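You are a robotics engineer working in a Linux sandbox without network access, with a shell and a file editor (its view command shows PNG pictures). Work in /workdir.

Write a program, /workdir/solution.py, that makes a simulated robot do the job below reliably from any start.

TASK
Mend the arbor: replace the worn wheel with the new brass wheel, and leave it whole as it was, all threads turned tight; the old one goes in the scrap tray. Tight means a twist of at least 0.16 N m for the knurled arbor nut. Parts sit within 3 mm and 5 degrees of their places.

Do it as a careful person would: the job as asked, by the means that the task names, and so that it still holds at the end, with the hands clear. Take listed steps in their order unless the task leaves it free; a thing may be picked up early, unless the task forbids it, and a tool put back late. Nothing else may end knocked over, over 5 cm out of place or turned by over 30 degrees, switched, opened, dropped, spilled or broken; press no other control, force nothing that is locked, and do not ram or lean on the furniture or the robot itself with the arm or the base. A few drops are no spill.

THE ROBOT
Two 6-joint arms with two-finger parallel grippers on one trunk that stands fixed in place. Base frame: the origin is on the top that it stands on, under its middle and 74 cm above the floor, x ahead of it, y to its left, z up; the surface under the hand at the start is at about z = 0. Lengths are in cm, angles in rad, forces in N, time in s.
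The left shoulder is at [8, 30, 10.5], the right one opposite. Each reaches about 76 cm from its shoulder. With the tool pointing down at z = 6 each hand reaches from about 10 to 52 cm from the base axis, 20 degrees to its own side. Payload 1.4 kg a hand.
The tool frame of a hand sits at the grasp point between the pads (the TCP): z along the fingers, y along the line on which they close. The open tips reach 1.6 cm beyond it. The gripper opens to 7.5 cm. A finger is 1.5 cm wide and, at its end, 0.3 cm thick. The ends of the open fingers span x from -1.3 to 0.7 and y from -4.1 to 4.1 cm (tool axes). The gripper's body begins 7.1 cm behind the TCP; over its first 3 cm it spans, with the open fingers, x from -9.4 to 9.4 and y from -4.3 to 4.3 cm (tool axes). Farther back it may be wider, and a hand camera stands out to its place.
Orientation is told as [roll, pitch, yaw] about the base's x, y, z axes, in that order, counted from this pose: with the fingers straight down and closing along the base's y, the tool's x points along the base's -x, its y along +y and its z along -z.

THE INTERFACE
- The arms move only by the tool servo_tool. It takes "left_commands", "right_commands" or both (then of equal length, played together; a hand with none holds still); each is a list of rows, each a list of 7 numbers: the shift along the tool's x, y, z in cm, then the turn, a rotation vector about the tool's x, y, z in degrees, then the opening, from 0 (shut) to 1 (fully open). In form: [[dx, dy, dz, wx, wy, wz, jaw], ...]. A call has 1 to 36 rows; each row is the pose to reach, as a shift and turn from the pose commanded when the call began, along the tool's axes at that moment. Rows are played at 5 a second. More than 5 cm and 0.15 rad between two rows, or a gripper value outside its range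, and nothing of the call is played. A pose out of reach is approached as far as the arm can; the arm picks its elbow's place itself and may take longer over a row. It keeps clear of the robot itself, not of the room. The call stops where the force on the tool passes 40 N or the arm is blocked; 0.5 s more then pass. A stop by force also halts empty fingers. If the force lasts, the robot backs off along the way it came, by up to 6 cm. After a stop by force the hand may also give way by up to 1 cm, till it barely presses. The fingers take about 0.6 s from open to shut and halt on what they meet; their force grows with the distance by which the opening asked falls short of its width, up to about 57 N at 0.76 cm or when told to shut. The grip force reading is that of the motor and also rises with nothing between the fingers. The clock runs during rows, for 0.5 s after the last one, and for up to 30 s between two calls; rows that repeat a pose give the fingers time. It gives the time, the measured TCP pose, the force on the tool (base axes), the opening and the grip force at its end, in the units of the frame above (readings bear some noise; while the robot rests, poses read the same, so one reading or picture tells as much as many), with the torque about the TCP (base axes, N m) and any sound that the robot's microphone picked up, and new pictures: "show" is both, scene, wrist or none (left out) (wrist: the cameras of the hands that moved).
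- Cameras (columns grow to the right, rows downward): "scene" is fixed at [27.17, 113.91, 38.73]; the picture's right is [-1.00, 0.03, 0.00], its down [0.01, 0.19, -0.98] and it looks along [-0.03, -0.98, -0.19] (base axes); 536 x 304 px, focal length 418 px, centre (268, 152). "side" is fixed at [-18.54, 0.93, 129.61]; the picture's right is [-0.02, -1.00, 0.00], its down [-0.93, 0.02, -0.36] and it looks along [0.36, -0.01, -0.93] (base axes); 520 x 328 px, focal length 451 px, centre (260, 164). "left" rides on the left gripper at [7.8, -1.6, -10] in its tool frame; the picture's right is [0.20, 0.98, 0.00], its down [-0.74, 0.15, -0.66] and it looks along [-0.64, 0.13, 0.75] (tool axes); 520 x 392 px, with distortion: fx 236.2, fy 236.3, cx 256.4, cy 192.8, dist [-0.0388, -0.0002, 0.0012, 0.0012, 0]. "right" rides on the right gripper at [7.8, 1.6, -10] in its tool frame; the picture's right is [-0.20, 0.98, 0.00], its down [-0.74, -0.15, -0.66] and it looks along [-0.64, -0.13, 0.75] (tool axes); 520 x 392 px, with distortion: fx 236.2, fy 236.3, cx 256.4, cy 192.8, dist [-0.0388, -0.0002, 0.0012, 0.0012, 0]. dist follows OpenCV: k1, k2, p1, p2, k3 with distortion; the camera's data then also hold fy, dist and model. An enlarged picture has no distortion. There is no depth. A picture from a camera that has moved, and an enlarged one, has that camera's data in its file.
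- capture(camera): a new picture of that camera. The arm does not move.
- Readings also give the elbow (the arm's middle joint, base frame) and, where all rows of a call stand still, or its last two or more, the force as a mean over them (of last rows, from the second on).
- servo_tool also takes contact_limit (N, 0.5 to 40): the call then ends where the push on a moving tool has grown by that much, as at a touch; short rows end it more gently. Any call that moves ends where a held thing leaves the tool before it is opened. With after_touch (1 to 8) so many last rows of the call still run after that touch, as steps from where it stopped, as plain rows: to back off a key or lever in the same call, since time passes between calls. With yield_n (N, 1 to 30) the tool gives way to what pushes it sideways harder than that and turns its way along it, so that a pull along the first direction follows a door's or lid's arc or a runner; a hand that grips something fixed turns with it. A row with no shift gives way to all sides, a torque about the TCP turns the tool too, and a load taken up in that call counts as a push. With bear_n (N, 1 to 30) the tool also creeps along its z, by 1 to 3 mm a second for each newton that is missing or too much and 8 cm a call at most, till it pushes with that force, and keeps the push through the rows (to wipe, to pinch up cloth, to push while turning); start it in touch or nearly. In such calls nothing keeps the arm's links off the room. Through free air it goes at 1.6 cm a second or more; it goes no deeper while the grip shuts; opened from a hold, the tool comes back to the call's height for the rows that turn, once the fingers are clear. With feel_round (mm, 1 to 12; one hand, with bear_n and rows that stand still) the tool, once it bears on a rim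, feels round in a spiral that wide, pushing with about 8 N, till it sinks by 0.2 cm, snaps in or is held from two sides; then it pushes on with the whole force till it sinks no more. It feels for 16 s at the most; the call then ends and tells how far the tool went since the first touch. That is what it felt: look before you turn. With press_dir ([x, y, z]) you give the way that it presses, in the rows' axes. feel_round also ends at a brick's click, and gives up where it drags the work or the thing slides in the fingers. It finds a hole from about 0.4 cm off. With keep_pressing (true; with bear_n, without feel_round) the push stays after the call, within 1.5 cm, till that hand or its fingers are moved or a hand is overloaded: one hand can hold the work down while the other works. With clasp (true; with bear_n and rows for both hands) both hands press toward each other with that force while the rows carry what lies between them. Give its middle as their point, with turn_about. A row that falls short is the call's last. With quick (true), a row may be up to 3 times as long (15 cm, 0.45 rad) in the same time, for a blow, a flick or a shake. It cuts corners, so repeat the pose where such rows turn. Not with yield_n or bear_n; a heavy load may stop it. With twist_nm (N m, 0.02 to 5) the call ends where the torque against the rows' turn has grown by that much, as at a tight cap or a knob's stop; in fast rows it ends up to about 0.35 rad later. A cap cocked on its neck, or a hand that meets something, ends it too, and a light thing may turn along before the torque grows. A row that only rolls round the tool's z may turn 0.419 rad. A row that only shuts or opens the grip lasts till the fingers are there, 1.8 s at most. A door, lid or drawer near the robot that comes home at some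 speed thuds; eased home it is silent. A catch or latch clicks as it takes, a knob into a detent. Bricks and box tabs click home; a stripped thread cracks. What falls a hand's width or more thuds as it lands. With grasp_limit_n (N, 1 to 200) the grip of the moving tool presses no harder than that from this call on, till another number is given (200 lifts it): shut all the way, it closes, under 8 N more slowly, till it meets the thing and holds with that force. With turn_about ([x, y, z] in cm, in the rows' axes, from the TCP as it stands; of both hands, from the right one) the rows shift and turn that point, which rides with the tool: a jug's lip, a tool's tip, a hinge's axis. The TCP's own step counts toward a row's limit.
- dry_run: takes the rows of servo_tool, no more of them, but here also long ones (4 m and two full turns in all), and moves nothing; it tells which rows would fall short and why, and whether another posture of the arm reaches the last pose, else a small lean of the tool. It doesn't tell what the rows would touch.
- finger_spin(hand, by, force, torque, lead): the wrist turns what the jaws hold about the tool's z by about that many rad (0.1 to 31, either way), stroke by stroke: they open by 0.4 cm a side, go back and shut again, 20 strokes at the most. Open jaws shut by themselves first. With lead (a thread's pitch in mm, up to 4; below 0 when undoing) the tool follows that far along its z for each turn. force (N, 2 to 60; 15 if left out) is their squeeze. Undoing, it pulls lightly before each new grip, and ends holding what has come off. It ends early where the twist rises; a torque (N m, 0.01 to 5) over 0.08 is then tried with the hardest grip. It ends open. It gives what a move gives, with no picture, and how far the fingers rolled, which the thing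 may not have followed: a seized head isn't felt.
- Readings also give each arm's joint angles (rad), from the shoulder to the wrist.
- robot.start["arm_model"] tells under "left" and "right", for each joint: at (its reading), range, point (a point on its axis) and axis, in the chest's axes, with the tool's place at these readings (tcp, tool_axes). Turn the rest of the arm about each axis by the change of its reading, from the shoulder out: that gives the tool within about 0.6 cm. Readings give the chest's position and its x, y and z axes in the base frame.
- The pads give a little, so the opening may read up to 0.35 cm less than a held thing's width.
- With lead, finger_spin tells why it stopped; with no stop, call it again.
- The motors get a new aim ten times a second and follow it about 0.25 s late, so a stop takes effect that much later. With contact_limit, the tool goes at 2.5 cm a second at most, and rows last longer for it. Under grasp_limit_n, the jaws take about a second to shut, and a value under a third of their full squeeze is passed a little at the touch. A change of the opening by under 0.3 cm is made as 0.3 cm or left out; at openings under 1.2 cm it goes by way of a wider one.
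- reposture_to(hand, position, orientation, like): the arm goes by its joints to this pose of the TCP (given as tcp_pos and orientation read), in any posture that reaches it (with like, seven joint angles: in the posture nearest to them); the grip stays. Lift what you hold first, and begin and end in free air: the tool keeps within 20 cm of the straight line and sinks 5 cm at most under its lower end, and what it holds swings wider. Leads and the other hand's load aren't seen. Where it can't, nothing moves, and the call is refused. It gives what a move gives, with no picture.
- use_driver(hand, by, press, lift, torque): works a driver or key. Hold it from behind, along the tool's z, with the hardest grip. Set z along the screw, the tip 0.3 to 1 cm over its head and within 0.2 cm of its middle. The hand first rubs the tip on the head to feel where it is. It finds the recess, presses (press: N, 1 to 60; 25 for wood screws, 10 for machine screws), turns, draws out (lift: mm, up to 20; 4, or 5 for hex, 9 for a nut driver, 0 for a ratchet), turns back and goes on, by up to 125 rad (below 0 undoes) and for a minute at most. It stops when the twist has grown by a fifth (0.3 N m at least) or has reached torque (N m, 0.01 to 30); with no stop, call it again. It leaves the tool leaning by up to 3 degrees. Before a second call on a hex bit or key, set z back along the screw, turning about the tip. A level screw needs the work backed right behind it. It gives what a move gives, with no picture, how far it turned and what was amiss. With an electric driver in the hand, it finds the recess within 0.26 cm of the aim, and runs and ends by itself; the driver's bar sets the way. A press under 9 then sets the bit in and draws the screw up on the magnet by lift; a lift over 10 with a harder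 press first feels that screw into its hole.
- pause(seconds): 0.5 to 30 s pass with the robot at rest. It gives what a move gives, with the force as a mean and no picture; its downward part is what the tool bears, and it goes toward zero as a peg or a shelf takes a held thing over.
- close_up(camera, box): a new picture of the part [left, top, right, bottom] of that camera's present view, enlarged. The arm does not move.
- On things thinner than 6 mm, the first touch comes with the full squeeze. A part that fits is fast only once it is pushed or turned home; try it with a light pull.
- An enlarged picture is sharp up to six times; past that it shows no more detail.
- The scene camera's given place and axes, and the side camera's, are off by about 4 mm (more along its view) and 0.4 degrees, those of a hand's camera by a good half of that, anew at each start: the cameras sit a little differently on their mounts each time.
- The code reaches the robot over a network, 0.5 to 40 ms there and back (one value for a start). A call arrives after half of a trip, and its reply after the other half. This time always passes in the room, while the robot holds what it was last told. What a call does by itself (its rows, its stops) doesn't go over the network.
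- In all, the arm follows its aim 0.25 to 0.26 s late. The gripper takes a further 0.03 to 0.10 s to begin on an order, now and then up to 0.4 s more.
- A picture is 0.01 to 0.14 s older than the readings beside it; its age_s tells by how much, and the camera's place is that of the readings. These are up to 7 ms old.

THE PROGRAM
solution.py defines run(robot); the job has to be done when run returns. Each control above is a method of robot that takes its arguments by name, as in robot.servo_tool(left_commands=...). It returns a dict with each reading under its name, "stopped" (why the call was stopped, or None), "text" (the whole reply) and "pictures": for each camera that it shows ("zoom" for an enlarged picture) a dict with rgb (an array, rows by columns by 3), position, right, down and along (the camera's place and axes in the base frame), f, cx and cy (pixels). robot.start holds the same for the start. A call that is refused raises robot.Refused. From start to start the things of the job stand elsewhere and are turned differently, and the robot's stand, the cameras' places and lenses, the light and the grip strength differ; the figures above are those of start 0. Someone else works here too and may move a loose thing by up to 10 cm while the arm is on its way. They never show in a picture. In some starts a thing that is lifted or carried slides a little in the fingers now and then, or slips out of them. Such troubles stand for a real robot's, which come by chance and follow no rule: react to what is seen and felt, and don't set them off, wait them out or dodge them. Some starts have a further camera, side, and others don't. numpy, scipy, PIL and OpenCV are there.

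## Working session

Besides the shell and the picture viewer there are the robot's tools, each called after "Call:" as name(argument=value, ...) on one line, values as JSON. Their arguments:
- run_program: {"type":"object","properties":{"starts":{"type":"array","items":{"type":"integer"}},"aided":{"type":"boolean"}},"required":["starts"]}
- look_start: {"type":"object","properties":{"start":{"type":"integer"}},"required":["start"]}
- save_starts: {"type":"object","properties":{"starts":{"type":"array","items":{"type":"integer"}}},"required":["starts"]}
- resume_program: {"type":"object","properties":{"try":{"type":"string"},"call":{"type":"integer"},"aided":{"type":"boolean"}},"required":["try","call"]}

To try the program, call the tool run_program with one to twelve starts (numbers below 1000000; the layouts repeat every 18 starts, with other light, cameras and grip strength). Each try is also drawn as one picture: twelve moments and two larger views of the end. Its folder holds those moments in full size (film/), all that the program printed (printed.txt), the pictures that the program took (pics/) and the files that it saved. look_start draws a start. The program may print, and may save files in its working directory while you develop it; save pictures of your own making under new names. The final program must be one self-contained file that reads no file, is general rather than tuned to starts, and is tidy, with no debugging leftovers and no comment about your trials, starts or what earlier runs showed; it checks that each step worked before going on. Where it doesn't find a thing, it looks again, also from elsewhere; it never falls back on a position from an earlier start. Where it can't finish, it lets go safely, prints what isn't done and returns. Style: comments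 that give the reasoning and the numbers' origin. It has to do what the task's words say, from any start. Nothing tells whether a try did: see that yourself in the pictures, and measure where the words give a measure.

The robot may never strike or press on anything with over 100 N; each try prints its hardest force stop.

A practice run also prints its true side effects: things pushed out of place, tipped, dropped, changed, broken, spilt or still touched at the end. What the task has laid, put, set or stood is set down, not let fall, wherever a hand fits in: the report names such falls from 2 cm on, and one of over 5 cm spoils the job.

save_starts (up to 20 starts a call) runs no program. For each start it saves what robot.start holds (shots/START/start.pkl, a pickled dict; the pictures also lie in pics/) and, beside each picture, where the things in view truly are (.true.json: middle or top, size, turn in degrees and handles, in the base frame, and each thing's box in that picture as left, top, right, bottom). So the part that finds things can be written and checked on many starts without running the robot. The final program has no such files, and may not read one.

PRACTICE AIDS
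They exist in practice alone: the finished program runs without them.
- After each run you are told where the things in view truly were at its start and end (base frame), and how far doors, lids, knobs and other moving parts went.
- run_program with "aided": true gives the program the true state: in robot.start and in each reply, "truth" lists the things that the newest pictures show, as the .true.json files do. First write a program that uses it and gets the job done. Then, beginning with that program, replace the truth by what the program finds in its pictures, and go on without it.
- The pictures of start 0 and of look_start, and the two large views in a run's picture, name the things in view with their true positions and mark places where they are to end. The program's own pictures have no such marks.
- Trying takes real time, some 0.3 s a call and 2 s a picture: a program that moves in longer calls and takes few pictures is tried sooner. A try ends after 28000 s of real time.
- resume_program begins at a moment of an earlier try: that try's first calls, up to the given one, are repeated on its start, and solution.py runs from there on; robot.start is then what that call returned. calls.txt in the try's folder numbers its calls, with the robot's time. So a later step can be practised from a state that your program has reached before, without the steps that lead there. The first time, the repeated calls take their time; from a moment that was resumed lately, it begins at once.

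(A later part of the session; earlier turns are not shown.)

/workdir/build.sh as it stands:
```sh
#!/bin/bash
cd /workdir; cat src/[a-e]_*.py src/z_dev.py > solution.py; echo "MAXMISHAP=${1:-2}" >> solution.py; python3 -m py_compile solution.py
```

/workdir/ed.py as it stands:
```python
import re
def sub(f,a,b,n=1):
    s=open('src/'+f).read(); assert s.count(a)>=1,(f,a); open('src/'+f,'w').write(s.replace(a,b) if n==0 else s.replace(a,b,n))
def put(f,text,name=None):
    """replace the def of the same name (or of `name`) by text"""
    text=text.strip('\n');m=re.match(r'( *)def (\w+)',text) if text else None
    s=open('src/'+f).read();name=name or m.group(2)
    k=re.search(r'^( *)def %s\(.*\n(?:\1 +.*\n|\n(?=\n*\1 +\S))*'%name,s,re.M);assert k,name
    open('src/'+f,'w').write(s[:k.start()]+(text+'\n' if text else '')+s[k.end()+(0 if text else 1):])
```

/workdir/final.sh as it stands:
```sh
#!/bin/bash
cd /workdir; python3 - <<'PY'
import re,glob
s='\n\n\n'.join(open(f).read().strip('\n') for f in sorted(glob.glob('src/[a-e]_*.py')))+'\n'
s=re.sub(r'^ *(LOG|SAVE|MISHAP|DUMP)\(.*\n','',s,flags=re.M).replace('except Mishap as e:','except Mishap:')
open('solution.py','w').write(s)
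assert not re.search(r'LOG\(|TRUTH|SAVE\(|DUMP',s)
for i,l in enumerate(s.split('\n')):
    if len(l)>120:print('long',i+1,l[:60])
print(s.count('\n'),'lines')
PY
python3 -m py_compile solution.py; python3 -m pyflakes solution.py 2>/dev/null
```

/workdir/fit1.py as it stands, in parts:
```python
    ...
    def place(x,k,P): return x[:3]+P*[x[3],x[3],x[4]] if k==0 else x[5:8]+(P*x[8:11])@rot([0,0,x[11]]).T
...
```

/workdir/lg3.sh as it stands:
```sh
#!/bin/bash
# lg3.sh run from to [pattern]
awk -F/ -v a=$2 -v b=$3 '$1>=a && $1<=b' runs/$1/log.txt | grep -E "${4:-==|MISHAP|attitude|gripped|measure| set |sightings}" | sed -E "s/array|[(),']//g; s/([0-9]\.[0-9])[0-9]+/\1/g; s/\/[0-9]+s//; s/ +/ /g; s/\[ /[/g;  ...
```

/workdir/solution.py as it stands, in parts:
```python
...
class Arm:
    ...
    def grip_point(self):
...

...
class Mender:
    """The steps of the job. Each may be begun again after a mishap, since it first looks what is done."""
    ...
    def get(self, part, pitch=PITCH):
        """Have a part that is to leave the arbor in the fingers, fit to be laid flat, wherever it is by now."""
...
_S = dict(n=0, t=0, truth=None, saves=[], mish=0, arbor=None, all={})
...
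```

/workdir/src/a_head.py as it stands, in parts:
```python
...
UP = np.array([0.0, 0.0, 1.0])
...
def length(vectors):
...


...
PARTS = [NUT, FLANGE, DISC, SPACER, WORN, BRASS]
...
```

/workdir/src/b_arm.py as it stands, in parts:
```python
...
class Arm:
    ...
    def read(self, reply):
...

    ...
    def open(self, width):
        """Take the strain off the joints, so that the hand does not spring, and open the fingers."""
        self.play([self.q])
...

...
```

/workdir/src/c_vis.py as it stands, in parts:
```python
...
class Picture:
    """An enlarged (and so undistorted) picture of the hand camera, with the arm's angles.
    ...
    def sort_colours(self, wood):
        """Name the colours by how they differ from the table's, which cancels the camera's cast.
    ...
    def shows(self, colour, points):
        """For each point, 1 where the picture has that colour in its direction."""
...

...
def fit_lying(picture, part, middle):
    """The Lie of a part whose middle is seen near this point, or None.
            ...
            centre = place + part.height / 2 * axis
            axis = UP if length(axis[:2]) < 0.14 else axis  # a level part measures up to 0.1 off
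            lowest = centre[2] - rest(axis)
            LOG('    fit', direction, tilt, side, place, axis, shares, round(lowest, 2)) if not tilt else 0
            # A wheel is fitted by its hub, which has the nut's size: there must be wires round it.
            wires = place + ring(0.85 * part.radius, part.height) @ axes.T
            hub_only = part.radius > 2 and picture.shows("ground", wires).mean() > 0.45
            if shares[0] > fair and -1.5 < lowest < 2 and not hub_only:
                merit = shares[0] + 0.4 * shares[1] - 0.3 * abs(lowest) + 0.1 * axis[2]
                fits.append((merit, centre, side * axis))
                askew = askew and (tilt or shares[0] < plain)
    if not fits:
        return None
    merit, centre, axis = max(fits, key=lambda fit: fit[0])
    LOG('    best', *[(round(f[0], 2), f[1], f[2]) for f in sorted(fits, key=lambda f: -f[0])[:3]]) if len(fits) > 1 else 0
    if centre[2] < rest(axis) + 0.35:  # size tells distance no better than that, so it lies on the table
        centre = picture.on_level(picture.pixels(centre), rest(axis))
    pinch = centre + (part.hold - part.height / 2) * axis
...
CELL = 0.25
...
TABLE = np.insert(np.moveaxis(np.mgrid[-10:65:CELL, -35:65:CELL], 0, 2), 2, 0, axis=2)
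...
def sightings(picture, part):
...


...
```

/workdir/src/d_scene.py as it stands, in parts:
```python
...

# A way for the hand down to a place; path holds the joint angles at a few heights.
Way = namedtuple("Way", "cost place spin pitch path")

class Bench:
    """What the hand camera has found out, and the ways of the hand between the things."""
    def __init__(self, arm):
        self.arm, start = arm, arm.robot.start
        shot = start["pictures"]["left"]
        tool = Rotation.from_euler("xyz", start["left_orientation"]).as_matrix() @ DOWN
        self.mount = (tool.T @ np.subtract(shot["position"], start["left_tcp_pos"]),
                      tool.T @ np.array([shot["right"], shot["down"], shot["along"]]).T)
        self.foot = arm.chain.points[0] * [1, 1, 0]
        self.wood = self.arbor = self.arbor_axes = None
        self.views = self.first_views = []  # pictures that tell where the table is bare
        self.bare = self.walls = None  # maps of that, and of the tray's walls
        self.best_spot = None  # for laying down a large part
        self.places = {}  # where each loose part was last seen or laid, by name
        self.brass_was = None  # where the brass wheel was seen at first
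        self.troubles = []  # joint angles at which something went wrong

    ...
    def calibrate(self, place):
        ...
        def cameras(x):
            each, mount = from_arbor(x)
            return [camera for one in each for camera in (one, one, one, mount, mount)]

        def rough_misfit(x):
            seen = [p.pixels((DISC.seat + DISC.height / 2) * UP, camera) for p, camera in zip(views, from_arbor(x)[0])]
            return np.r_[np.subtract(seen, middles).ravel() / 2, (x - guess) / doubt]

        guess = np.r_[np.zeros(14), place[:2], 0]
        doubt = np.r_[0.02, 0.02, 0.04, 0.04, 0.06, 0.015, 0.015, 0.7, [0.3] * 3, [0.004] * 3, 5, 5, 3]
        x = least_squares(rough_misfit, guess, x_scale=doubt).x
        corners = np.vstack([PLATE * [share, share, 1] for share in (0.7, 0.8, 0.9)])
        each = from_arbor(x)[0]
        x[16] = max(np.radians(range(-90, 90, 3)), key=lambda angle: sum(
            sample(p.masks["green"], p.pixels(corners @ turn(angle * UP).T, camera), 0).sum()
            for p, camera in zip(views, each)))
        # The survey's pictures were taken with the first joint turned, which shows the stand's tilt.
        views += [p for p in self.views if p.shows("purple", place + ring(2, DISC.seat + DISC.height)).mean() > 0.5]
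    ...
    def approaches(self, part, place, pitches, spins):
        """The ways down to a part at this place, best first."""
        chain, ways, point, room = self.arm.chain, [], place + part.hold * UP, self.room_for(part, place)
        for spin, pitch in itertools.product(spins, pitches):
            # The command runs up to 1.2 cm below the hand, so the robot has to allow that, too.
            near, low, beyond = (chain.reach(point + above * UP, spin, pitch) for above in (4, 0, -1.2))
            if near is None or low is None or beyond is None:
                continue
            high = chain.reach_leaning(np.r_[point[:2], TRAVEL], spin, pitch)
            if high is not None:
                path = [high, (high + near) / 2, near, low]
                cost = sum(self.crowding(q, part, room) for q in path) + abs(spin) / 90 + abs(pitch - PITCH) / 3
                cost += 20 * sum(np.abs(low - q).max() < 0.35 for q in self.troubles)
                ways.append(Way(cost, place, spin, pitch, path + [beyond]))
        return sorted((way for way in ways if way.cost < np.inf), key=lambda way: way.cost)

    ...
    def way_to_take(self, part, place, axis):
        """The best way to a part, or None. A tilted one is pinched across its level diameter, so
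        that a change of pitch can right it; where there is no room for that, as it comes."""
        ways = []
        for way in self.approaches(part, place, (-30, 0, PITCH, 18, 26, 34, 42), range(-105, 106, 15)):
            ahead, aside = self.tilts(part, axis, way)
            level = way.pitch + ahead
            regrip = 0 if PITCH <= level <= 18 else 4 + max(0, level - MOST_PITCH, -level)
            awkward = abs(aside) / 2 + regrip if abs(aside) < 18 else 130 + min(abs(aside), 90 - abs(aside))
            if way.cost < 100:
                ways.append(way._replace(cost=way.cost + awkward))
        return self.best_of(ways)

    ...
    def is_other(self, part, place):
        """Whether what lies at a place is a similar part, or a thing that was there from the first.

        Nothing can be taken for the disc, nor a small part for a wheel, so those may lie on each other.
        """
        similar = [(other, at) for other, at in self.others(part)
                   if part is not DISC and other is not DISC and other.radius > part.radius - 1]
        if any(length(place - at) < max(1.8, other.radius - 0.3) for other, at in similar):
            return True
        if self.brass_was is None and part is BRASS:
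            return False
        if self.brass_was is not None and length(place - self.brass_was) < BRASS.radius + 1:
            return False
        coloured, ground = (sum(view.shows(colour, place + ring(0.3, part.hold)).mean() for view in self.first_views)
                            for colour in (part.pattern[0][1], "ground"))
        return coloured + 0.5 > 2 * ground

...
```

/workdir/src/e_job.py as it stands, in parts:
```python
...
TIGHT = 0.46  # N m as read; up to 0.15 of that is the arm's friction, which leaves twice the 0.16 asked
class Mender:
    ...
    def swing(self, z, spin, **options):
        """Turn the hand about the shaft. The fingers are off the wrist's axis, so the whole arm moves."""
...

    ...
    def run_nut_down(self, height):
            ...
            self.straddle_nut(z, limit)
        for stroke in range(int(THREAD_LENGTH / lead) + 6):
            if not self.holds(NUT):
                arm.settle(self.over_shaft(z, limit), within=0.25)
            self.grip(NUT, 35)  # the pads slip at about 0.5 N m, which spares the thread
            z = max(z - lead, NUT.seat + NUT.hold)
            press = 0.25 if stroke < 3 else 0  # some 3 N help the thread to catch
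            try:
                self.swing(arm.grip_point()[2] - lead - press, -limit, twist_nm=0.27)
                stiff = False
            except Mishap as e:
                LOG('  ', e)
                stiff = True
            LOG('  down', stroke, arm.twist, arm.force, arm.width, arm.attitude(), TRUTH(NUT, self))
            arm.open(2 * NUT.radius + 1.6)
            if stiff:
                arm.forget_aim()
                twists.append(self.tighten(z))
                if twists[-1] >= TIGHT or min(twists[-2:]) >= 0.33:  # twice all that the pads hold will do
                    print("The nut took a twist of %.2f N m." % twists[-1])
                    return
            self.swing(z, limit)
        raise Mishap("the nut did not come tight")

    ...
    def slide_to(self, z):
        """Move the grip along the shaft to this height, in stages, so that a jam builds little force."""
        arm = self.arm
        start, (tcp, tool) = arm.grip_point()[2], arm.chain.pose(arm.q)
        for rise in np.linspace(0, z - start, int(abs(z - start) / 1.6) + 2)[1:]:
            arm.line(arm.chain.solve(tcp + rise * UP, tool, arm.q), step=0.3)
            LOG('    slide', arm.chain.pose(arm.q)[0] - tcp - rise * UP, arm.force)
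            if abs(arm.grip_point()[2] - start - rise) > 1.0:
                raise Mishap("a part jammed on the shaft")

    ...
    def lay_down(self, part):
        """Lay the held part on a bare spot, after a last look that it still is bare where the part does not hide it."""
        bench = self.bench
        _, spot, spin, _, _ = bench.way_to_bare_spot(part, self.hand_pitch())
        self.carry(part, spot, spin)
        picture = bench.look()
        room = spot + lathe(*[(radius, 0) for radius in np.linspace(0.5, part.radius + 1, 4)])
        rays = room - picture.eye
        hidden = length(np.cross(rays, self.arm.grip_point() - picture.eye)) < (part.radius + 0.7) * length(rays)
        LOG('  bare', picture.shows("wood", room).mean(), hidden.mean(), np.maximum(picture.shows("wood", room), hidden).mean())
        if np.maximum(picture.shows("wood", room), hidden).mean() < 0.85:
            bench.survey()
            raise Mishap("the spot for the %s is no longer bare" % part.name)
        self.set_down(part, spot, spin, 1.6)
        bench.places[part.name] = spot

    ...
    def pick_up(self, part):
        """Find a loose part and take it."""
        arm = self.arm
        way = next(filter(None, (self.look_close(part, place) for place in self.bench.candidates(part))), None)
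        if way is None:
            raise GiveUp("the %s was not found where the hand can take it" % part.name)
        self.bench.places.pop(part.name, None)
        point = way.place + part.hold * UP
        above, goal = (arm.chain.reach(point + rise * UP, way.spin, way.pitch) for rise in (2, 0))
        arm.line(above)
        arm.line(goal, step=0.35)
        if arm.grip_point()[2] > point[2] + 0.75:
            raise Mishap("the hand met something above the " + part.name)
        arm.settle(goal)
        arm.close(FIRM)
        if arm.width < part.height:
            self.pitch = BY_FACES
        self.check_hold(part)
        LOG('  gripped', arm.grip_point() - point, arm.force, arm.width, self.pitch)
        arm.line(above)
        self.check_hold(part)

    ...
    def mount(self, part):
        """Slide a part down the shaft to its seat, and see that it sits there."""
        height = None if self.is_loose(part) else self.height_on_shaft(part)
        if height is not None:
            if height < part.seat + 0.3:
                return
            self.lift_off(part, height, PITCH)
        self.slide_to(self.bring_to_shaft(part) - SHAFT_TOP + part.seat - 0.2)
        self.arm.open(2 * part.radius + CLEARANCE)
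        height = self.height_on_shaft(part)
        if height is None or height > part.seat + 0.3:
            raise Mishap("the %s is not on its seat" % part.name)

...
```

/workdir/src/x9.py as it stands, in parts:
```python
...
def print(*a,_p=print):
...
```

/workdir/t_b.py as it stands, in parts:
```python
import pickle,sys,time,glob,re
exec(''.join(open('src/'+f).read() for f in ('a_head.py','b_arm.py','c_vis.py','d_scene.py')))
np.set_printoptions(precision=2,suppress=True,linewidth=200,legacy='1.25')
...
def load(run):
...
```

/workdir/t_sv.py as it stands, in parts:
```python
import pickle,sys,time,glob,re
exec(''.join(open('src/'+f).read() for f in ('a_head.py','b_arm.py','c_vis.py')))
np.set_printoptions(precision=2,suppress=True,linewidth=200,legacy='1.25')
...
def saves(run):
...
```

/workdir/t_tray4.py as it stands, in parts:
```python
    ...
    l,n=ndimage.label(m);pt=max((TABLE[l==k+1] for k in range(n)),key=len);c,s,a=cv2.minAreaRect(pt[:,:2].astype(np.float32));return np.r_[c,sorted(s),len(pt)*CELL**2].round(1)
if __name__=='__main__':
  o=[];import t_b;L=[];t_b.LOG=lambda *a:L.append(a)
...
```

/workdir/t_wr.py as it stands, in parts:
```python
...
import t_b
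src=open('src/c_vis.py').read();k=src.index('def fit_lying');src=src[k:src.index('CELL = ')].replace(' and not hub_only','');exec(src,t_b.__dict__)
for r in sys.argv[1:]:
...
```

Call:
run_program(starts=[79,80], aided=true)

```text
start 79: the program ran to its end; ended at 1866 s after 1053 calls; force stops 0; side effects: none; picture: runs/035_start79/film.png
truly, at the start (base frame, cm): steel wire wheel middle [31.5, 10.0, 6.5], turned -90.0 degrees; brass wheel middle [22.9, 29.0, 0.6], turned -26.0 degrees; stripping disc middle [31.5, 10.0, 11.4], turned -90.0 degrees; arbor flange middle [31.5, 10.0, 12.5], turned -90.0 degrees; knurled arbor nut middle [31.5, 10.0, 13.8], turned -90.0 degrees; worn wheel middle [31.5, 10.0, 8.9], turned -90.0 degrees; scrap top [21.9, -6.5, 0.4], turned -89.0 degrees; pedal body middle [40.5, 35.5, 3.9], turned -90.0 degrees; pedal dust cap middle [32.5, 33.2, 1.1], turned -90.0 degrees; knurled axle nut middle [32.5, 39.5, 0.6], turned -90.0 degrees; small green bearing middle [26.0, 39.5, 1.7], turned -90.0 degrees; large red bearing middle [26.0, 45.0, 1.7], turned -90.0 degrees; pedal reflector middle [26.0, 50.6, 3.7], turned -90.0 degrees; arbor leaflet middle [51.0, -2.9, 13.3], turned -77.0 degrees; pedal reflector middle [26.0, 54.2, 3.7], turned -90.0 degrees; scrap tray middle [21.9, -6.5, 1.4], turned -89.0 degrees
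truly, at the end (base frame, cm): steel wire wheel middle [31.5, 10.0, 6.5], turned -90.0 degrees; brass wheel middle [31.5, 10.0, 8.9], turned -105.0 degrees; stripping disc middle [31.5, 10.0, 11.4], turned -68.0 degrees; arbor flange middle [31.5, 10.0, 12.5], turned 26.0 degrees; knurled arbor nut middle [31.5, 10.0, 13.8], turned 150.0 degrees; worn wheel middle [21.7, -6.1, 1.0], turned -104.0 degrees; scrap top [21.9, -6.5, 0.4], turned -89.0 degrees; pedal dust cap middle [32.5, 33.2, 1.1], turned -90.0 degrees; pedal body middle [40.5, 35.5, 3.9], turned -90.0 degrees; small green bearing middle [26.0, 39.5, 1.7], turned -90.0 degrees; knurled axle nut middle [32.5, 39.5, 0.6], turned -90.0 degrees; large red bearing middle [26.0, 45.0, 1.7], turned -90.0 degrees; pedal reflector middle [26.0, 50.6, 3.7], turned -90.0 degrees; arbor leaflet middle [51.0, -2.9, 13.3], turned -77.0 degrees; pedal reflector middle [26.0, 54.2, 3.7], turned -90.0 degrees; scrap tray middle [21.9, -6.5, 1.4], turned -89.0 degrees
The nut took a twist of 0.52 N m.
The arbor is mended and the worn wheel is in the scrap tray.

start 80: the program ran to its end; ended at 1716 s after 968 calls; force stops 0; side effects: none; picture: runs/035_start80/film.png
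truly, at the start (base frame, cm): steel wire wheel middle [31.5, 5.0, 6.5], turned -90.0 degrees; brass wheel middle [14.6, 3.8, 0.6], turned 102.0 degrees; stripping disc middle [31.5, 5.0, 11.4], turned -90.0 degrees; arbor flange middle [31.5, 5.0, 12.5], turned -90.0 degrees; knurled arbor nut middle [31.5, 5.0, 13.8], turned -90.0 degrees; worn wheel middle [31.5, 5.0, 8.9], turned -90.0 degrees; scrap top [22.7, -11.5, 0.4], turned -57.0 degrees; pedal body middle [40.5, 30.5, 3.9], turned -90.0 degrees; pedal dust cap middle [32.5, 28.2, 1.1], turned -90.0 degrees; knurled axle nut middle [32.5, 34.5, 0.6], turned -90.0 degrees; small green bearing middle [26.0, 34.5, 1.7], turned -90.0 degrees; large red bearing middle [26.0, 40.0, 1.7], turned -90.0 degrees; pedal reflector middle [26.0, 45.6, 3.7], turned -90.0 degrees; pedal reflector middle [26.0, 49.2, 3.7], turned -90.0 degrees; scrap tray middle [22.7, -11.5, 1.4], turned -57.0 degrees; pedal parts board middle [26.0, 51.0, 1.2], turned -90.0 degrees
truly, at the end (base frame, cm): steel wire wheel middle [31.5, 5.0, 6.5], turned -90.0 degrees; brass wheel middle [31.5, 5.0, 8.9], turned 133.0 degrees; stripping disc middle [31.5, 5.0, 11.4], turned -168.0 degrees; arbor flange middle [31.5, 5.0, 12.5], turned 137.0 degrees; knurled arbor nut middle [31.5, 5.0, 13.8], turned 51.0 degrees; worn wheel middle [22.7, -10.9, 1.0], turned -158.0 degrees; scrap top [22.8, -11.5, 0.4], turned -57.0 degrees; pedal dust cap middle [32.5, 28.2, 1.1], turned -90.0 degrees; pedal body middle [40.5, 30.5, 3.9], turned -90.0 degrees; small green bearing middle [26.0, 34.5, 1.7], turned -90.0 degrees; knurled axle nut middle [32.3, 34.8, 0.6], turned -90.0 degrees; large red bearing middle [26.0, 40.0, 1.7], turned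 -90.0 degrees; pedal reflector middle [26.0, 45.6, 3.7], turned -90.0 degrees; pedal reflector middle [26.0, 49.2, 3.7], turned -90.0 degrees; scrap tray middle [22.8, -11.5, 1.4], turned -57.0 degrees; pedal reflector middle [26.0, 52.8, 3.7], turned -90.0 degrees
The nut took a twist of 0.60 N m.
The arbor is mended and the worn wheel is in the scrap tray.
```

```bash
cd /workdir && for s in 79 80; do echo "=== $s"; ./lg3.sh 035_start$s 0 9999 "== put|== screw|MISHAP|gripped| set |want" | sed -E 's/ \[[^]]*\] \[[^]]*\]//' | awk '/want/{print prev; print} /== put on spacer/{p=1} p{print} {prev=$0}'; done
```

```text
=== 79
165 set nut T[29.2 20.7 0.7] t79
168 want 90
316 set stripping disc T[18.3 8.8 2.1] t81
319 want 90
497 == put on spacer 
509 gripped 2.2 12.0
528 == put on stripping disc 
556 gripped 1.2 125
565 set stripping disc T[21.1 10.3 2.1] t92
625 gripped 1.2 125
634 set stripping disc T[21.4 17.1 2.1] t91
678 gripped 1.2 125
687 set stripping disc T[21.5 19.1 2.0] t91
712 gripped 1.2 125
721 set stripping disc T[21.4 17.8 2.1] t92
789 gripped 5.3 50.0
798 set stripping disc T[19.8 7.3 1.8] t55
801 MISHAP stripping disc the stripping disc could not be taken level [20.2 6.8 6.4] T[20. 7.5] t0
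820 gripped 5.4 12.0
838 == put on flange 
851 gripped 3.0 12.0
869 == screw on and tighten nut 
888 gripped 3.1 25.6
897 set nut T[19.6 4.7 0.7] t78
928 gripped 3.1 21.8
937 set nut T[31.3 -1.6 0.7] t70
960 gripped 3.0 12.0
=== 80
170 set nut T[26.5 16. 0.7] t79
173 want 90
221 set flange T[26.4 23.4 1.2] t80
224 want 90
475 == put on spacer 
488 gripped 2.2 12.0
507 == put on stripping disc 
519 gripped 5.4 12.0
536 == put on flange 
555 gripped 0.8 125
564 set flange T[22.1 0.8 1.1] t90
611 gripped 3.0 -49.7
622 set flange T[20. -1.9 0.4] t20
640 gripped 3.0 34.0
649 set flange T[21.7 0.9] t1
666 gripped 3.1 12.0
668 MISHAP flange left [21.2 0.9 10.1] T[19.9 -0.3] t0
719 gripped 3.1 12.0
735 == screw on and tighten nut 
784 gripped 1.6 125
793 set nut T[34. 15.6 0.7] t90
842 gripped 3.1 59.3
851 set nut T[33.3 16.5 0.3] t28
868 gripped 3.1 12.0
```

```bash
cd /workdir && ./lg3.sh 035_start79 565 792 "attitude|gripped|measure|best" | cut -c1-105 | head -70
```

```text
569 a [21.5 10.] -90 12 1.0 0 59
575 m[21.5 10.] T[16.4 9.8 2.1] t90
606 a [17. 9.] 0 12 0.0 0 90
611 m[17. 9.] T[16.4 9.8 2.1] t90
611 best 0.9 [16.5 8.4 2.6] [-0.6 -0.3 0.6] 0.9 [16.6 9.5 2.4] [-0.1 0.9] 0.8 [16.5 9.7 2.7] [0. -0.7 0.6
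612 a [16.4 8.3 1.8] -90 0 25.4 0 88
618 m[16.4 8.3 1.8] T[16.4 9.8 2.1] t90
620 m[16.4 8.3 1.8] T[16.4 9.8 2.1] t90
625 gripped [-0.0 0.0] [-0.4 0.6 -0.4] 1.2 125
627 a [21.5 16.] -60 35 14.4 0 30
638 a [21.5 16.] -105 12 1.2 0 74
644 m[21.5 16.] T[20.6 13.2 2.1] t90
644 best 0.8 [20.8 14.4 3.1] [1. -0.0] 0.7 [20.8 13.6 2.2] [-0.7 0.0 0.6]
645 a [20.8 14.3 1.9] 60 42 70.4 0 75
651 m[20.8 14.3 1.9] T[20.6 13.2 2.1] t90
651 best 0.9 [24.0 13.7 1.7] [0.2 -0.3 0.9] 0.8 [23.6 14.1 1.5] [0.4 -0.0 0.9] 0.8 [22.7 13.3 2.1] [0.0 -
652 a [24.0 13.6 1.0] 15 26 36.0 0 18
658 m[24.0 13.6 1.0] T[20.6 13.2 2.1] t90
658 best 0.8 [21.6 13.0 1.9] [0.4 -0. 0.9] 0.8 [21.0 13.1 2.9] [0.7 -0. 0.6] 0.8 [20.9 13.3 2.7] [-1. 0.0
659 a [21.7 12.9 1.1] -105 18 17.9 0 64
665 m[21.7 12.9 1.1] T[20.6 13.2 2.1] t90
665 best 0.8 [19.2 13.0 1.8] [-0.3 -0.2 0.9] 0.8 [20.5 13.0 2.7] [-0.6 0.3 0.6] 0.8 [20.1 13.1 2.4] [-0.4
666 a [19.0 13.0 1.1] -90 12 9.6 0 83
672 m[19.0 13.0 1.1] T[20.6 13.2 2.1] t90
674 m[19.0 13.0 1.1] T[20.6 13.2 2.1] t90
678 gripped [0.1 -0.0] [1.5 -2.8 0.1] 1.2 125
680 a [21.5 16.] -60 35 14.4 0 30
691 a [21.5 16.] -105 12 1.2 0 74
697 m[21.5 16.] T[21.7 20.4 2.1] t90
699 m[21. 20.] T[21.7 20.4 2.1] t90
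699 best 0.9 [21.2 20.1 1.7] [-0.3 -0.2 0.9] 0.8 [20.1 20.3 1.9] [-0.2 -0.3 0.9] 0.7 [21.5 20.3 2.4] [1. 
700 a [21.1 20.0 1.1] -105 12 8.8 0 84
706 m[21.1 20.0 1.1] T[21.7 20.4 2.1] t90
708 m[21.1 20.0 1.1] T[21.7 20.4 2.1] t90
712 gripped [-0.0 -0.] [0. 0.] 1.2 125
714 a [21.5 16.] -60 35 14.4 0 30
725 a [21.5 16.] -105 12 1.2 0 74
731 m[21.5 16.] T[22.4 22.4 2.1] t90
762 a [23.7 22.2] 30 12 0.3 0 88
767 m[23.7 22.2] T[22.4 22.4 2.1] t90
767 best 0.8 [22.5 22.3 2.8] [0.6 -0.3 0.6] 0.8 [23.0 22.8 1.5] [0.3 -0.2 0.9] 0.8 [22.5 22.4 2.7] [-0.8 
768 a [22.7 22.3 1.8] -15 0 26.7 0 88
774 m[22.7 22.3 1.8] T[22.4 22.4 2.1] t90
774 best 0.8 [22.7 22.2 2.3] [0.6 -0.3 0.6] 0.8 [22.9 21.9 1.6] [0.4 -0.1 0.9] 0.8 [22.8 22.5 2.4] [0.4 -
776 m[22.8 22.2 1.8] T[22.4 22.4 2.1] t90
776 best 0.9 [22.2 22.4 2.7] [0.7 -0.0 0.6] 0.9 [22.4 22.4 2.8] [-1. 0.0] 0.8 [22.4 22.1 2.1] [0.4 0.1 0.
777 a [22.4 22.3 1.8] 15 0 26.2 0 89
783 m[22.4 22.3 1.8] T[22.4 22.4 2.1] t90
785 m[22.4 22.3 1.8] T[22.4 22.4 2.1] t90
785 best 0.9 [22.2 22.5 2.5] [0.6 -0.3 0.6] 0.9 [22.4 22.7 2.8] [-1. 0.0] 0.8 [22.1 21.9 2.6] [0.3 -0.6 0
789 gripped [-0.0 -0.0] [1.9 -0.7] 5.3 50.0
791 a [20. 7.] 0 35.0 11.7 0 30
```

```bash
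cd /workdir && cat t_v2.py | head -24; cat > t_merit.py <<'E'
import pickle,glob,re,sys,numpy as np
from multiprocessing import Pool
src=''.join(open('src/'+f).read() for f in('a_head.py','b_arm.py','c_vis.py'))
src=src.replace('fits.append((merit, centre, side * axis))','fits.append((merit, centre, side * axis));ALL.append((merit-.1*axis[2],centre,side*axis))')
ALL=[]
def LOG(*a):pass
exec(src)
P={p.name:p for p in PARTS}
def one(f):
    out=[]
    for s in pickle.load(open(f,'rb')):
        if s['tag']!='table':continue
        m=re.match(r'T\[(.*?)\] y\S+ t(\d+)$',s['truth'])
        if not m:continue
        part=P[s['part']];place=s['more'][0];T=np.array(m.group(1).split(),float)+s['arbor'];t=int(m.group(2))
        if length((T-place)[:2])>3.5 or T[2]>4:continue
        if min(t,180-t)<8 and s['n']%3:continue
        p=Picture(s['shot'],s['q']);p.eye,p.axes=s['eye'],s['axes'];p.sort_colours(s['wood'])
        mids=[r+part.height/2*UP for r in sightings(p,part) if length((r-place)[:2])<2.5]
        near=TABLE[length((TABLE-place)[...,:2])<part.radius+2]+(place[2]+part.hold)*UP
        c=near[np.max([p.shows(k,near) for _,k in part.pattern],0)>.5]
        if len(c)*CELL**2>part.radius*part.height:mids.append(c.mean(0))
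        for mid in mids:
            ALL.clear()
            if fit_lying(p,part,mid):out.append((f,s['n'],part.name,t,T,list(ALL)));break
    return out
if __name__=='__main__':
    with Pool(2) as q:R=sum(q.map(one,sorted(glob.glob('runs/03[0-5]*/saves.pkl')+glob.glob('runs/028*/saves.pkl')),1),[])
    pickle.dump(R,open('view/merit.pkl','wb'));print(len(R))
E
OMP_NUM_THREADS=1 timeout 570 python3 t_merit.py
```

```text
from t_b import *
o=[]
for a in sys.argv[1:]:
  r,ns=a.split(':')
  for s in pickle.load(open('runs/'+r+'/saves.pkl','rb')):
    if s['tag']=='table' and str(s['n']) in ns.split(','):
        p=pic(s['shot'],s['q']);p.eye,p.axes=s['eye'],s['axes'];P={P.name:P for P in PARTS}[s['part']]
        im=bgr(p).copy();dots(im,p.pixels(s['more'][0]+ring(P.radius,.85,12)));im=cv2.resize(im,(400,300));cv2.putText(im,str(s['n']),(2,14),0,.5,(255,255,255));o.append(im)
sheet(o,3)
515
```

```bash
cd /workdir && cat > t_merit2.py <<'E'
import pickle,numpy as np,collections
R=pickle.load(open('view/merit.pkl','rb'))
V={'now':lambda z:.1*z,'c.1':lambda z:.1*abs(2*z*z-1),'c.15':lambda z:.15*abs(2*z*z-1),'sq.1':lambda z:.1*(2*z*z-1)**2,'sq.15':lambda z:.15*(2*z*z-1)**2,'sq.2':lambda z:.2*(2*z*z-1)**2,'sq.3':lambda z:.3*(2*z*z-1)**2}
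for k,g in V.items():
    C=collections.Counter();N=collections.Counter()
    for f,n,name,t,T,fits in R:
        t=min(t,180-t);b=max(fits,key=lambda x:x[0]+g(abs(x[2][2])));e=np.degrees(np.arccos(min(1,abs(b[2][2]))))
        c=(name[:2],'L' if t<10 else 'E' if t>75 else 'T');N[c]+=1;C[c]+=int(abs(e-t)>18)
    print(k,sum(C.values()),' '.join('%s%s %d/%d'%(*c,C[c],N[c]) for c in sorted(N)))
E
python3 t_merit2.py
```

```text
now 81 brL 5/41 brT 3/18 flE 4/9 flL 1/41 flT 0/27 nuE 11/52 nuL 1/60 nuT 6/9 spE 0/9 spL 0/51 spT 0/5 stE 11/18 stL 1/59 stT 8/17 woL 1/17 woT 29/82
c.1 76 brL 5/41 brT 3/18 flE 4/9 flL 0/41 flT 1/27 nuE 8/52 nuL 1/60 nuT 6/9 spE 0/9 spL 0/51 spT 0/5 stE 5/18 stL 1/59 stT 8/17 woL 1/17 woT 33/82
c.15 76 brL 5/41 brT 3/18 flE 4/9 flL 0/41 flT 1/27 nuE 8/52 nuL 1/60 nuT 6/9 spE 0/9 spL 0/51 spT 0/5 stE 5/18 stL 1/59 stT 8/17 woL 1/17 woT 33/82
sq.1 76 brL 5/41 brT 3/18 flE 4/9 flL 0/41 flT 1/27 nuE 8/52 nuL 1/60 nuT 6/9 spE 0/9 spL 0/51 spT 0/5 stE 5/18 stL 1/59 stT 8/17 woL 1/17 woT 33/82
sq.15 77 brL 5/41 brT 4/18 flE 4/9 flL 0/41 flT 1/27 nuE 8/52 nuL 0/60 nuT 6/9 spE 0/9 spL 0/51 spT 0/5 stE 5/18 stL 1/59 stT 8/17 woL 1/17 woT 34/82
sq.2 80 brL 5/41 brT 5/18 flE 4/9 flL 0/41 flT 1/27 nuE 8/52 nuL 0/60 nuT 6/9 spE 0/9 spL 0/51 spT 0/5 stE 5/18 stL 1/59 stT 8/17 woL 1/17 woT 36/82
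sq.3 88 brL 5/41 brT 5/18 flE 4/9 flL 0/41 flT 1/27 nuE 8/52 nuL 0/60 nuT 6/9 spE 0/9 spL 0/51 spT 1/5 stE 4/18 stL 1/59 stT 8/17 woL 1/17 woT 44/82
```

```bash
cd /workdir && python3 - <<'E'
import pickle,numpy as np,collections
np.set_printoptions(precision=1,suppress=True)
R=pickle.load(open('view/merit.pkl','rb'))
c=collections.Counter()
for f,n,name,t,T,fits in R:
    t=min(t,180-t);b=max(fits,key=lambda x:x[0]+.1*abs(2*x[2][2]**2-1));e=np.degrees(np.arccos(min(1,abs(b[2][2]))))
    if abs(e-t)>18:
        if t<10:print(f[5:16],n,name,T,t,round(e),b[1],round(b[0],2))
        else:c[f[5:16],name[:3],t]+=1
print(c)
E
```

```text
031_start76 300 brass wheel [22.1  8.9  1.3] 0 89 [22.7  8.9  2.6] 0.85
031_start76 375 brass wheel [22.3  9.   1.3] 0 90 [21.2  8.9  2.8] 0.82
031_start76 384 brass wheel [22.3  9.   1.3] 0 88 [21.4  8.7  3.4] 0.65
031_start76 444 brass wheel [24.3  9.8  1.3] 0 90 [24.  10.   2.6] 0.76
031_start76 453 brass wheel [24.3  9.8  1.3] 0 89 [23.8 10.   2.9] 0.79
031_start77 2343 worn wheel [8.1 7.4 0.4] 0 22 [7.8 7.9 1.7] 0.79
031_start84 780 stripping disc [23.9 -7.9  1.6] 5 27 [23.8 -7.9  2. ] 0.71
034_start80 213 nut [12.5 25.5  0.1] 0 31 [12.1 25.5  1. ] 0.92
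Counter({('031_start77', 'wor', 56): 11, ('031_start77', 'wor', 28): 5, ('035_start79', 'str', 90): 5, ('035_start79', 'nut', 90): 5, ('030_start65', 'wor', 19): 4, ('031_start77', 'wor', 29): 4, ('031_start73', 'str', 59): 3, ('031_start76', 'str', 22): 3, ('031_start77', 'wor', 30): 3, ('032_start78', 'nut', 60): 3, ('032_start83', 'nut', 68): 3, ('035_start80', 'fla', 90): 3, ('031_start73', 'bra', 22): 2, ('031_start77', 'wor', 32): 2, ('032_start81', 'str', 23): 2, ('032_start83', 'wor', 19): 2, ('030_start66', 'bra', 10): 1, ('031_start73', 'nut', 90): 1, ('031_start77', 'wor', 65): 1, ('031_start77', 'wor', 33): 1, ('032_start80', 'fla', 90): 1, ('032_start81', 'nut', 90): 1, ('032_start83', 'fla', 45): 1, ('035_start80', 'nut', 90): 1})
```

```bash
cd /workdir && python3 - <<'E'
from ed import *
sub('c_vis.py','''                merit = shares[0] + 0.4 * shares[1] - 0.3 * abs(lowest) + 0.1 * axis[2]
''','''                steady = abs(2 * axis[2] ** 2 - 1)  # unless it is propped, a part lies flat or stands on edge
                merit = shares[0] + 0.4 * shares[1] - 0.3 * abs(lowest) + 0.1 * steady
''')
sub('d_scene.py','self.best_spot = None  # for laying down a large part','self.best_spot = self.foot  # for laying down a large part, once one is found')
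E
cat > src/x10.py <<'E'
_ft=Bench.find_tray
def _ft2(b):
    _S['ft']=_S.get('ft',0)+1
    t=_ft(b);o=np.array([7,-7,0]) if b.arbor[1]>7 else np.array([-8,5,0])
    return t+o*(_S['ft']<=2)
Bench.find_tray=_ft2
_ks=Mender.keep_scrapped
def _ks2(m,P):
    if 'ks' not in _S:_S['ks']=1;m.bench.places[P.name]=m.bench.places[P.name]+[6,-4,0]
    _ks(m,P)
Mender.keep_scrapped=_ks2
E
./build.sh 10 && cat src/x10.py >> solution.py && python3 -m py_compile solution.py
```

```text
(no output)
```

Call:
run_program(starts=[79,80], aided=true)

```text
start 79: the program ran to its end; ended at 1045 s after 579 calls; force stops 0; side effects: none; picture: runs/036_start79/film.png
truly, at the start (base frame, cm): steel wire wheel middle [31.5, 10.0, 6.5], turned -90.0 degrees; brass wheel middle [22.9, 29.0, 0.6], turned -26.0 degrees; stripping disc middle [31.5, 10.0, 11.4], turned -90.0 degrees; arbor flange middle [31.5, 10.0, 12.5], turned -90.0 degrees; knurled arbor nut middle [31.5, 10.0, 13.8], turned -90.0 degrees; worn wheel middle [31.5, 10.0, 8.9], turned -90.0 degrees; scrap top [21.9, -6.5, 0.4], turned -89.0 degrees; pedal body middle [40.5, 35.5, 3.9], turned -90.0 degrees; pedal dust cap middle [32.5, 33.2, 1.1], turned -90.0 degrees; knurled axle nut middle [32.5, 39.5, 0.6], turned -90.0 degrees; small green bearing middle [26.0, 39.5, 1.7], turned -90.0 degrees; large red bearing middle [26.0, 45.0, 1.7], turned -90.0 degrees; pedal reflector middle [26.0, 50.6, 3.7], turned -90.0 degrees; arbor leaflet middle [51.0, -2.9, 13.3], turned -77.0 degrees; pedal reflector middle [26.0, 54.2, 3.7], turned -90.0 degrees; scrap tray middle [21.9, -6.5, 1.4], turned -89.0 degrees
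truly, at the end (base frame, cm): steel wire wheel middle [31.5, 10.0, 6.5], turned -90.0 degrees; brass wheel middle [31.5, 10.0, 8.9], turned -104.0 degrees; stripping disc middle [31.5, 10.0, 11.4], turned -82.0 degrees; arbor flange middle [31.5, 10.0, 12.5], turned 40.0 degrees; knurled arbor nut middle [31.5, 10.0, 13.8], turned 16.0 degrees; worn wheel middle [21.3, -6.2, 1.0], turned 2.0 degrees; scrap top [21.9, -6.5, 0.4], turned -89.0 degrees; pedal dust cap middle [32.5, 33.2, 1.1], turned -90.0 degrees; pedal body middle [40.5, 35.5, 3.9], turned -90.0 degrees; small green bearing middle [26.0, 39.5, 1.7], turned -90.0 degrees; knurled axle nut middle [32.5, 39.5, 0.6], turned -90.0 degrees; large red bearing middle [26.0, 45.0, 1.7], turned -90.0 degrees; pedal reflector middle [26.0, 50.6, 3.7], turned -90.0 degrees; arbor leaflet middle [51.0, -2.9, 13.3], turned -77.0 degrees; pedal reflector middle [26.0, 54.2, 3.7], turned -90.0 degrees; scrap tray middle [21.9, -6.5, 1.4], turned -89.0 degrees
The nut took a twist of 0.46 N m.
The arbor is mended and the worn wheel is in the scrap tray.

start 80: the program ran to its end; ended at 1097 s after 613 calls; force stops 0; side effects: none; picture: runs/036_start80/film.png
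truly, at the start (base frame, cm): steel wire wheel middle [31.5, 5.0, 6.5], turned -90.0 degrees; brass wheel middle [14.6, 3.8, 0.6], turned 102.0 degrees; stripping disc middle [31.5, 5.0, 11.4], turned -90.0 degrees; arbor flange middle [31.5, 5.0, 12.5], turned -90.0 degrees; knurled arbor nut middle [31.5, 5.0, 13.8], turned -90.0 degrees; worn wheel middle [31.5, 5.0, 8.9], turned -90.0 degrees; scrap top [22.7, -11.5, 0.4], turned -57.0 degrees; pedal body middle [40.5, 30.5, 3.9], turned -90.0 degrees; pedal dust cap middle [32.5, 28.2, 1.1], turned -90.0 degrees; knurled axle nut middle [32.5, 34.5, 0.6], turned -90.0 degrees; small green bearing middle [26.0, 34.5, 1.7], turned -90.0 degrees; large red bearing middle [26.0, 40.0, 1.7], turned -90.0 degrees; pedal reflector middle [26.0, 45.6, 3.7], turned -90.0 degrees; pedal reflector middle [26.0, 49.2, 3.7], turned -90.0 degrees; scrap tray middle [22.7, -11.5, 1.4], turned -57.0 degrees; pedal parts board middle [26.0, 51.0, 1.2], turned -90.0 degrees
truly, at the end (base frame, cm): steel wire wheel middle [31.5, 5.0, 6.5], turned -90.0 degrees; brass wheel middle [31.5, 5.0, 8.9], turned 147.0 degrees; stripping disc middle [31.5, 5.0, 11.4], turned -95.0 degrees; arbor flange middle [31.5, 5.0, 12.5], turned -147.0 degrees; knurled arbor nut middle [31.5, 5.0, 13.8], turned 14.0 degrees; worn wheel middle [22.5, -10.9, 1.0], turned -158.0 degrees; scrap top [22.8, -11.5, 0.4], turned -57.0 degrees; pedal dust cap middle [32.5, 28.2, 1.1], turned -90.0 degrees; pedal body middle [40.5, 30.5, 3.9], turned -90.0 degrees; small green bearing middle [26.0, 34.5, 1.7], turned -90.0 degrees; knurled axle nut middle [32.5, 34.5, 0.6], turned -90.0 degrees; large red bearing middle [26.0, 40.0, 1.7], turned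 -90.0 degrees; pedal reflector middle [26.0, 45.6, 3.7], turned -90.0 degrees; pedal reflector middle [26.0, 49.2, 3.7], turned -90.0 degrees; scrap tray middle [22.8, -11.5, 1.4], turned -57.0 degrees; pedal reflector middle [26.0, 52.8, 3.7], turned -90.0 degrees
Mishap: stopped in row 1 (left hand): the held thing left the tool; the commanded pose is now the measured one
The nut took a twist of 0.55 N m.
The arbor is mended and the worn wheel is in the scrap tray.
```

```bash
cd /workdir && grep -h -E "measure (flange|stripping disc|brass wheel|spacer)" /dev/null runs/036_start79/log.txt | cut -c1-60; grep -E "measure (stripping disc|brass wheel|worn wheel|spacer).* t1(80|7[5-9])$" runs/03*/log.txt runs/028*/log.txt | awk '{k=$3; if(c[k]++==1) print}' | cut -c1-120
```

```text
290/536s   measure brass wheel [23. 29.  0.] T[22.9 29.   0.
292/538s   measure brass wheel [22.89 29.14  0.  ] T[22.9 29
323/582s   measure spacer [35.  20.5  0. ] T[34.3 20.4  0. ]
325/584s   measure spacer [34.36 20.49  0.  ] T[34.3 20.4  0
355/625s   measure stripping disc [20.   8.5  0. ] T[19.6   
357/627s   measure stripping disc [19.64  9.02 -0.  ] T[19.6
396/679s   measure flange [23.  17.5  0. ] T[22.4  17.6   0.
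398/681s   measure flange [22.39 17.7   0.  ] T[22.4  17.6  
runs/030_start66/log.txt:397/689s   measure worn wheel [16.67  5.02  0.  ] T[16.8  4.8  0. ] y126 t180
runs/030_start68/log.txt:663/1066s   measure stripping disc [21.11 17.87 -0.  ] T[22.3  17.8   0.05] y-104 t180
runs/030_start69/log.txt:310/547s   measure brass wheel [18.73 29.86  0.  ] T[19.8 30.3  0. ] y113 t180
runs/030_start71/log.txt:513/852s   measure spacer [23.06 19.25  0.  ] T[23.7 19.5  0. ] y-16 t180
```

```bash
cd /workdir && python3 t_v2.py 036_start79:398 036_start79:357 036_start79:292 034_start81:233 030_start68:663 030_start69:310
```

```text
(no output)
```

View /workdir/view/m.png

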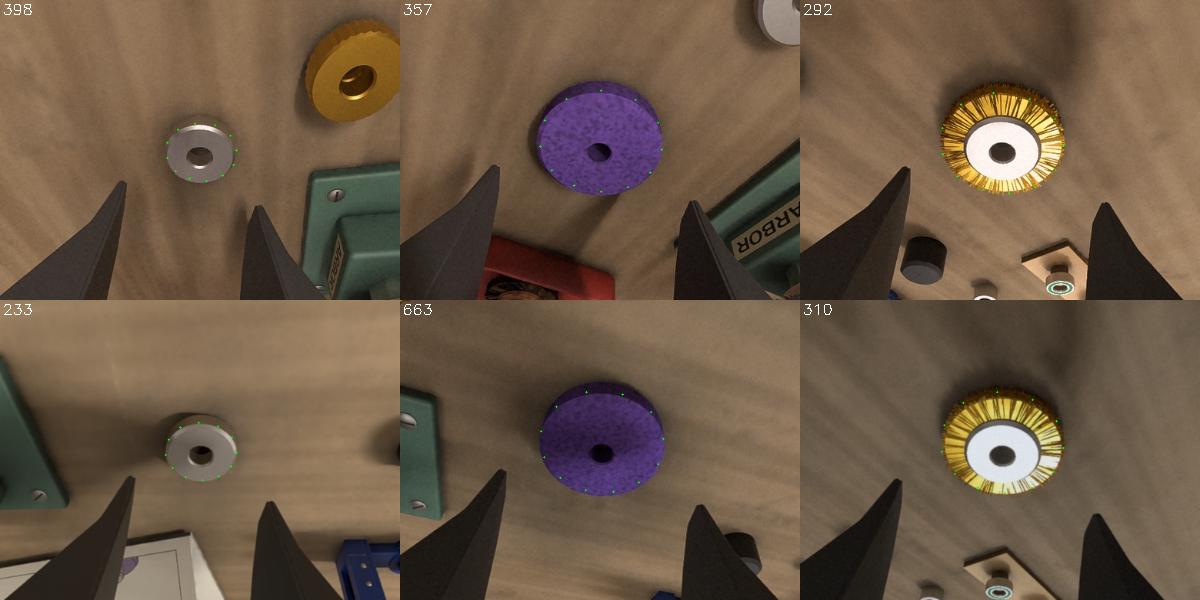

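```bash
cd /workdir && python3 - <<'E'
from ed import *
sub('d_scene.py','''# A way for the hand down to a place; path holds the joint angles at a few heights.
''','''# A way for the hand down to a place; path holds the joint angles at a few heights. The cost is
# about 1 for a quarter turn of the wrist, 10 for grazing a thing, and 100 for pushing through it.
''')
sub('d_scene.py','''            awkward = abs(aside) / 2''','''            # The pads square a part up by some 18 degrees. More is a last resort, dearer than any regrip.
            awkward = abs(aside) / 2''')
sub('d_scene.py','''                cost += 20 * sum(np.abs(low - q).max() < 0.35 for q in self.troubles)
''','''                cost += 20 * sum(np.abs(low - q).max() < 0.35 for q in self.troubles)  # don't repeat a mishap
''')
sub('d_scene.py','''        guess = np.r_[np.zeros(14), place[:2], 0]
''','''        # The doubts share out the few millimetres and 2 to 6 degrees by which the hand's readings are off.
        guess = np.r_[np.zeros(14), place[:2], 0]
''')
sub('d_scene.py','''        Nothing can be taken for the disc, nor a small part for a wheel, so those may lie on each other.
''','''        Nothing can be mistaken for the disc, nor a small part for a wheel, so those may lie on each other.
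''')
sub('e_job.py','''        """Lay the held part on a bare spot, after a last look that it still is bare where the part does not hide it."""
''','''        """Lay the held part on a bare spot, after a last look, past the part, that it still is bare."""
''')
sub('e_job.py','''            try:
                self.swing(arm.grip_point()[2] - lead - press''','''            try:  # a nut that runs free reads up to 0.15 N m
                self.swing(arm.grip_point()[2] - lead - press''')
sub('e_job.py','''                if twists[-1] >= TIGHT or min(twists[-2:]) >= 0.33:  # twice all that the pads hold will do
''','''                # Weak pads slip sooner; 0.33 on two tries running still is 0.16 beyond the friction.
                if twists[-1] >= TIGHT or min(twists[-2:]) >= 0.33:
''')
sub('e_job.py','''        if arm.grip_point()[2] > point[2] + 0.75:
''','''        if arm.grip_point()[2] > point[2] + 0.75:  # from there the pads would miss the rim
''')
sub('e_job.py','''            if abs(arm.grip_point()[2] - start - rise) > 1.0:
''','''            if abs(arm.grip_point()[2] - start - rise) > 1.0:  # a free slide lags by 0.2 cm
''')
sub('e_job.py','''        """Slide a part down the shaft to its seat, and see that it sits there."""''','''        """Slide a part down the shaft, and see that it sits within the 3 mm allowed of its seat."""''')
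E
./final.sh && grep -nE "start[s ]|trial|debug|TODO|run [0-9]" solution.py | cut -c1-130 | grep -vE "start (=|\+|-|is)|- start|, start" ; python3 - <<'E'
import re
s=open('/workdir/solution.py').read()
print('4 newlines:',len(re.findall(r'\n{4,}',s)),'trailing ws:',len(re.findall(r' +\n',s)),'open(:',re.findall(r'(?<![\.\w ])open\(',s))
names=re.findall(r'^\s*def (\w+)',s,re.M)+re.findall(r'^([A-Z_]+) =',s,re.M)
print('unused:',[n for n in names if len(re.findall(r'\b%s\b'%n,s))<2])
E
cp solution.py old/final_c7b.py; tail -28 solution.py
```

```text
1457 lines
4 newlines: 0 trailing ws: 0 open(: []
unused: []
                if self.upset:
                    self.recover(part)
                return step(part)
            except (Mishap, self.arm.robot.Refused) as mishap:
                print("Mishap: %s" % mishap)
                self.upset = True
        raise GiveUp("there were too many mishaps")


def run(robot):
    mender = Mender(robot)
    to_do = [("find", mender.inspect, NUT)]
    to_do += [("take off", mender.park, part) for part in (NUT, FLANGE, DISC, SPACER)]
    to_do += [("scrap", mender.scrap, WORN)]
    to_do += [("put on", mender.mount, part) for part in (BRASS, SPACER, DISC, FLANGE)]
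    to_do += [("screw on and tighten", mender.fasten, NUT), ("check on", mender.keep_scrapped, WORN)]
    try:
        while to_do:
            _, step, part = to_do[0]
            mender.attempt(step, part)
            del to_do[0]
        print("The arbor is mended and the worn wheel is in the scrap tray.")
    except GiveUp as reason:
        print("Stopped, as %s. Not done:" % reason, ", ".join(verb + " the " + each.name for verb, _, each in to_do))
    try:
        mender.attempt(mender.withdraw, part)
    except GiveUp:
        print("The hand could not be taken clear.")
```

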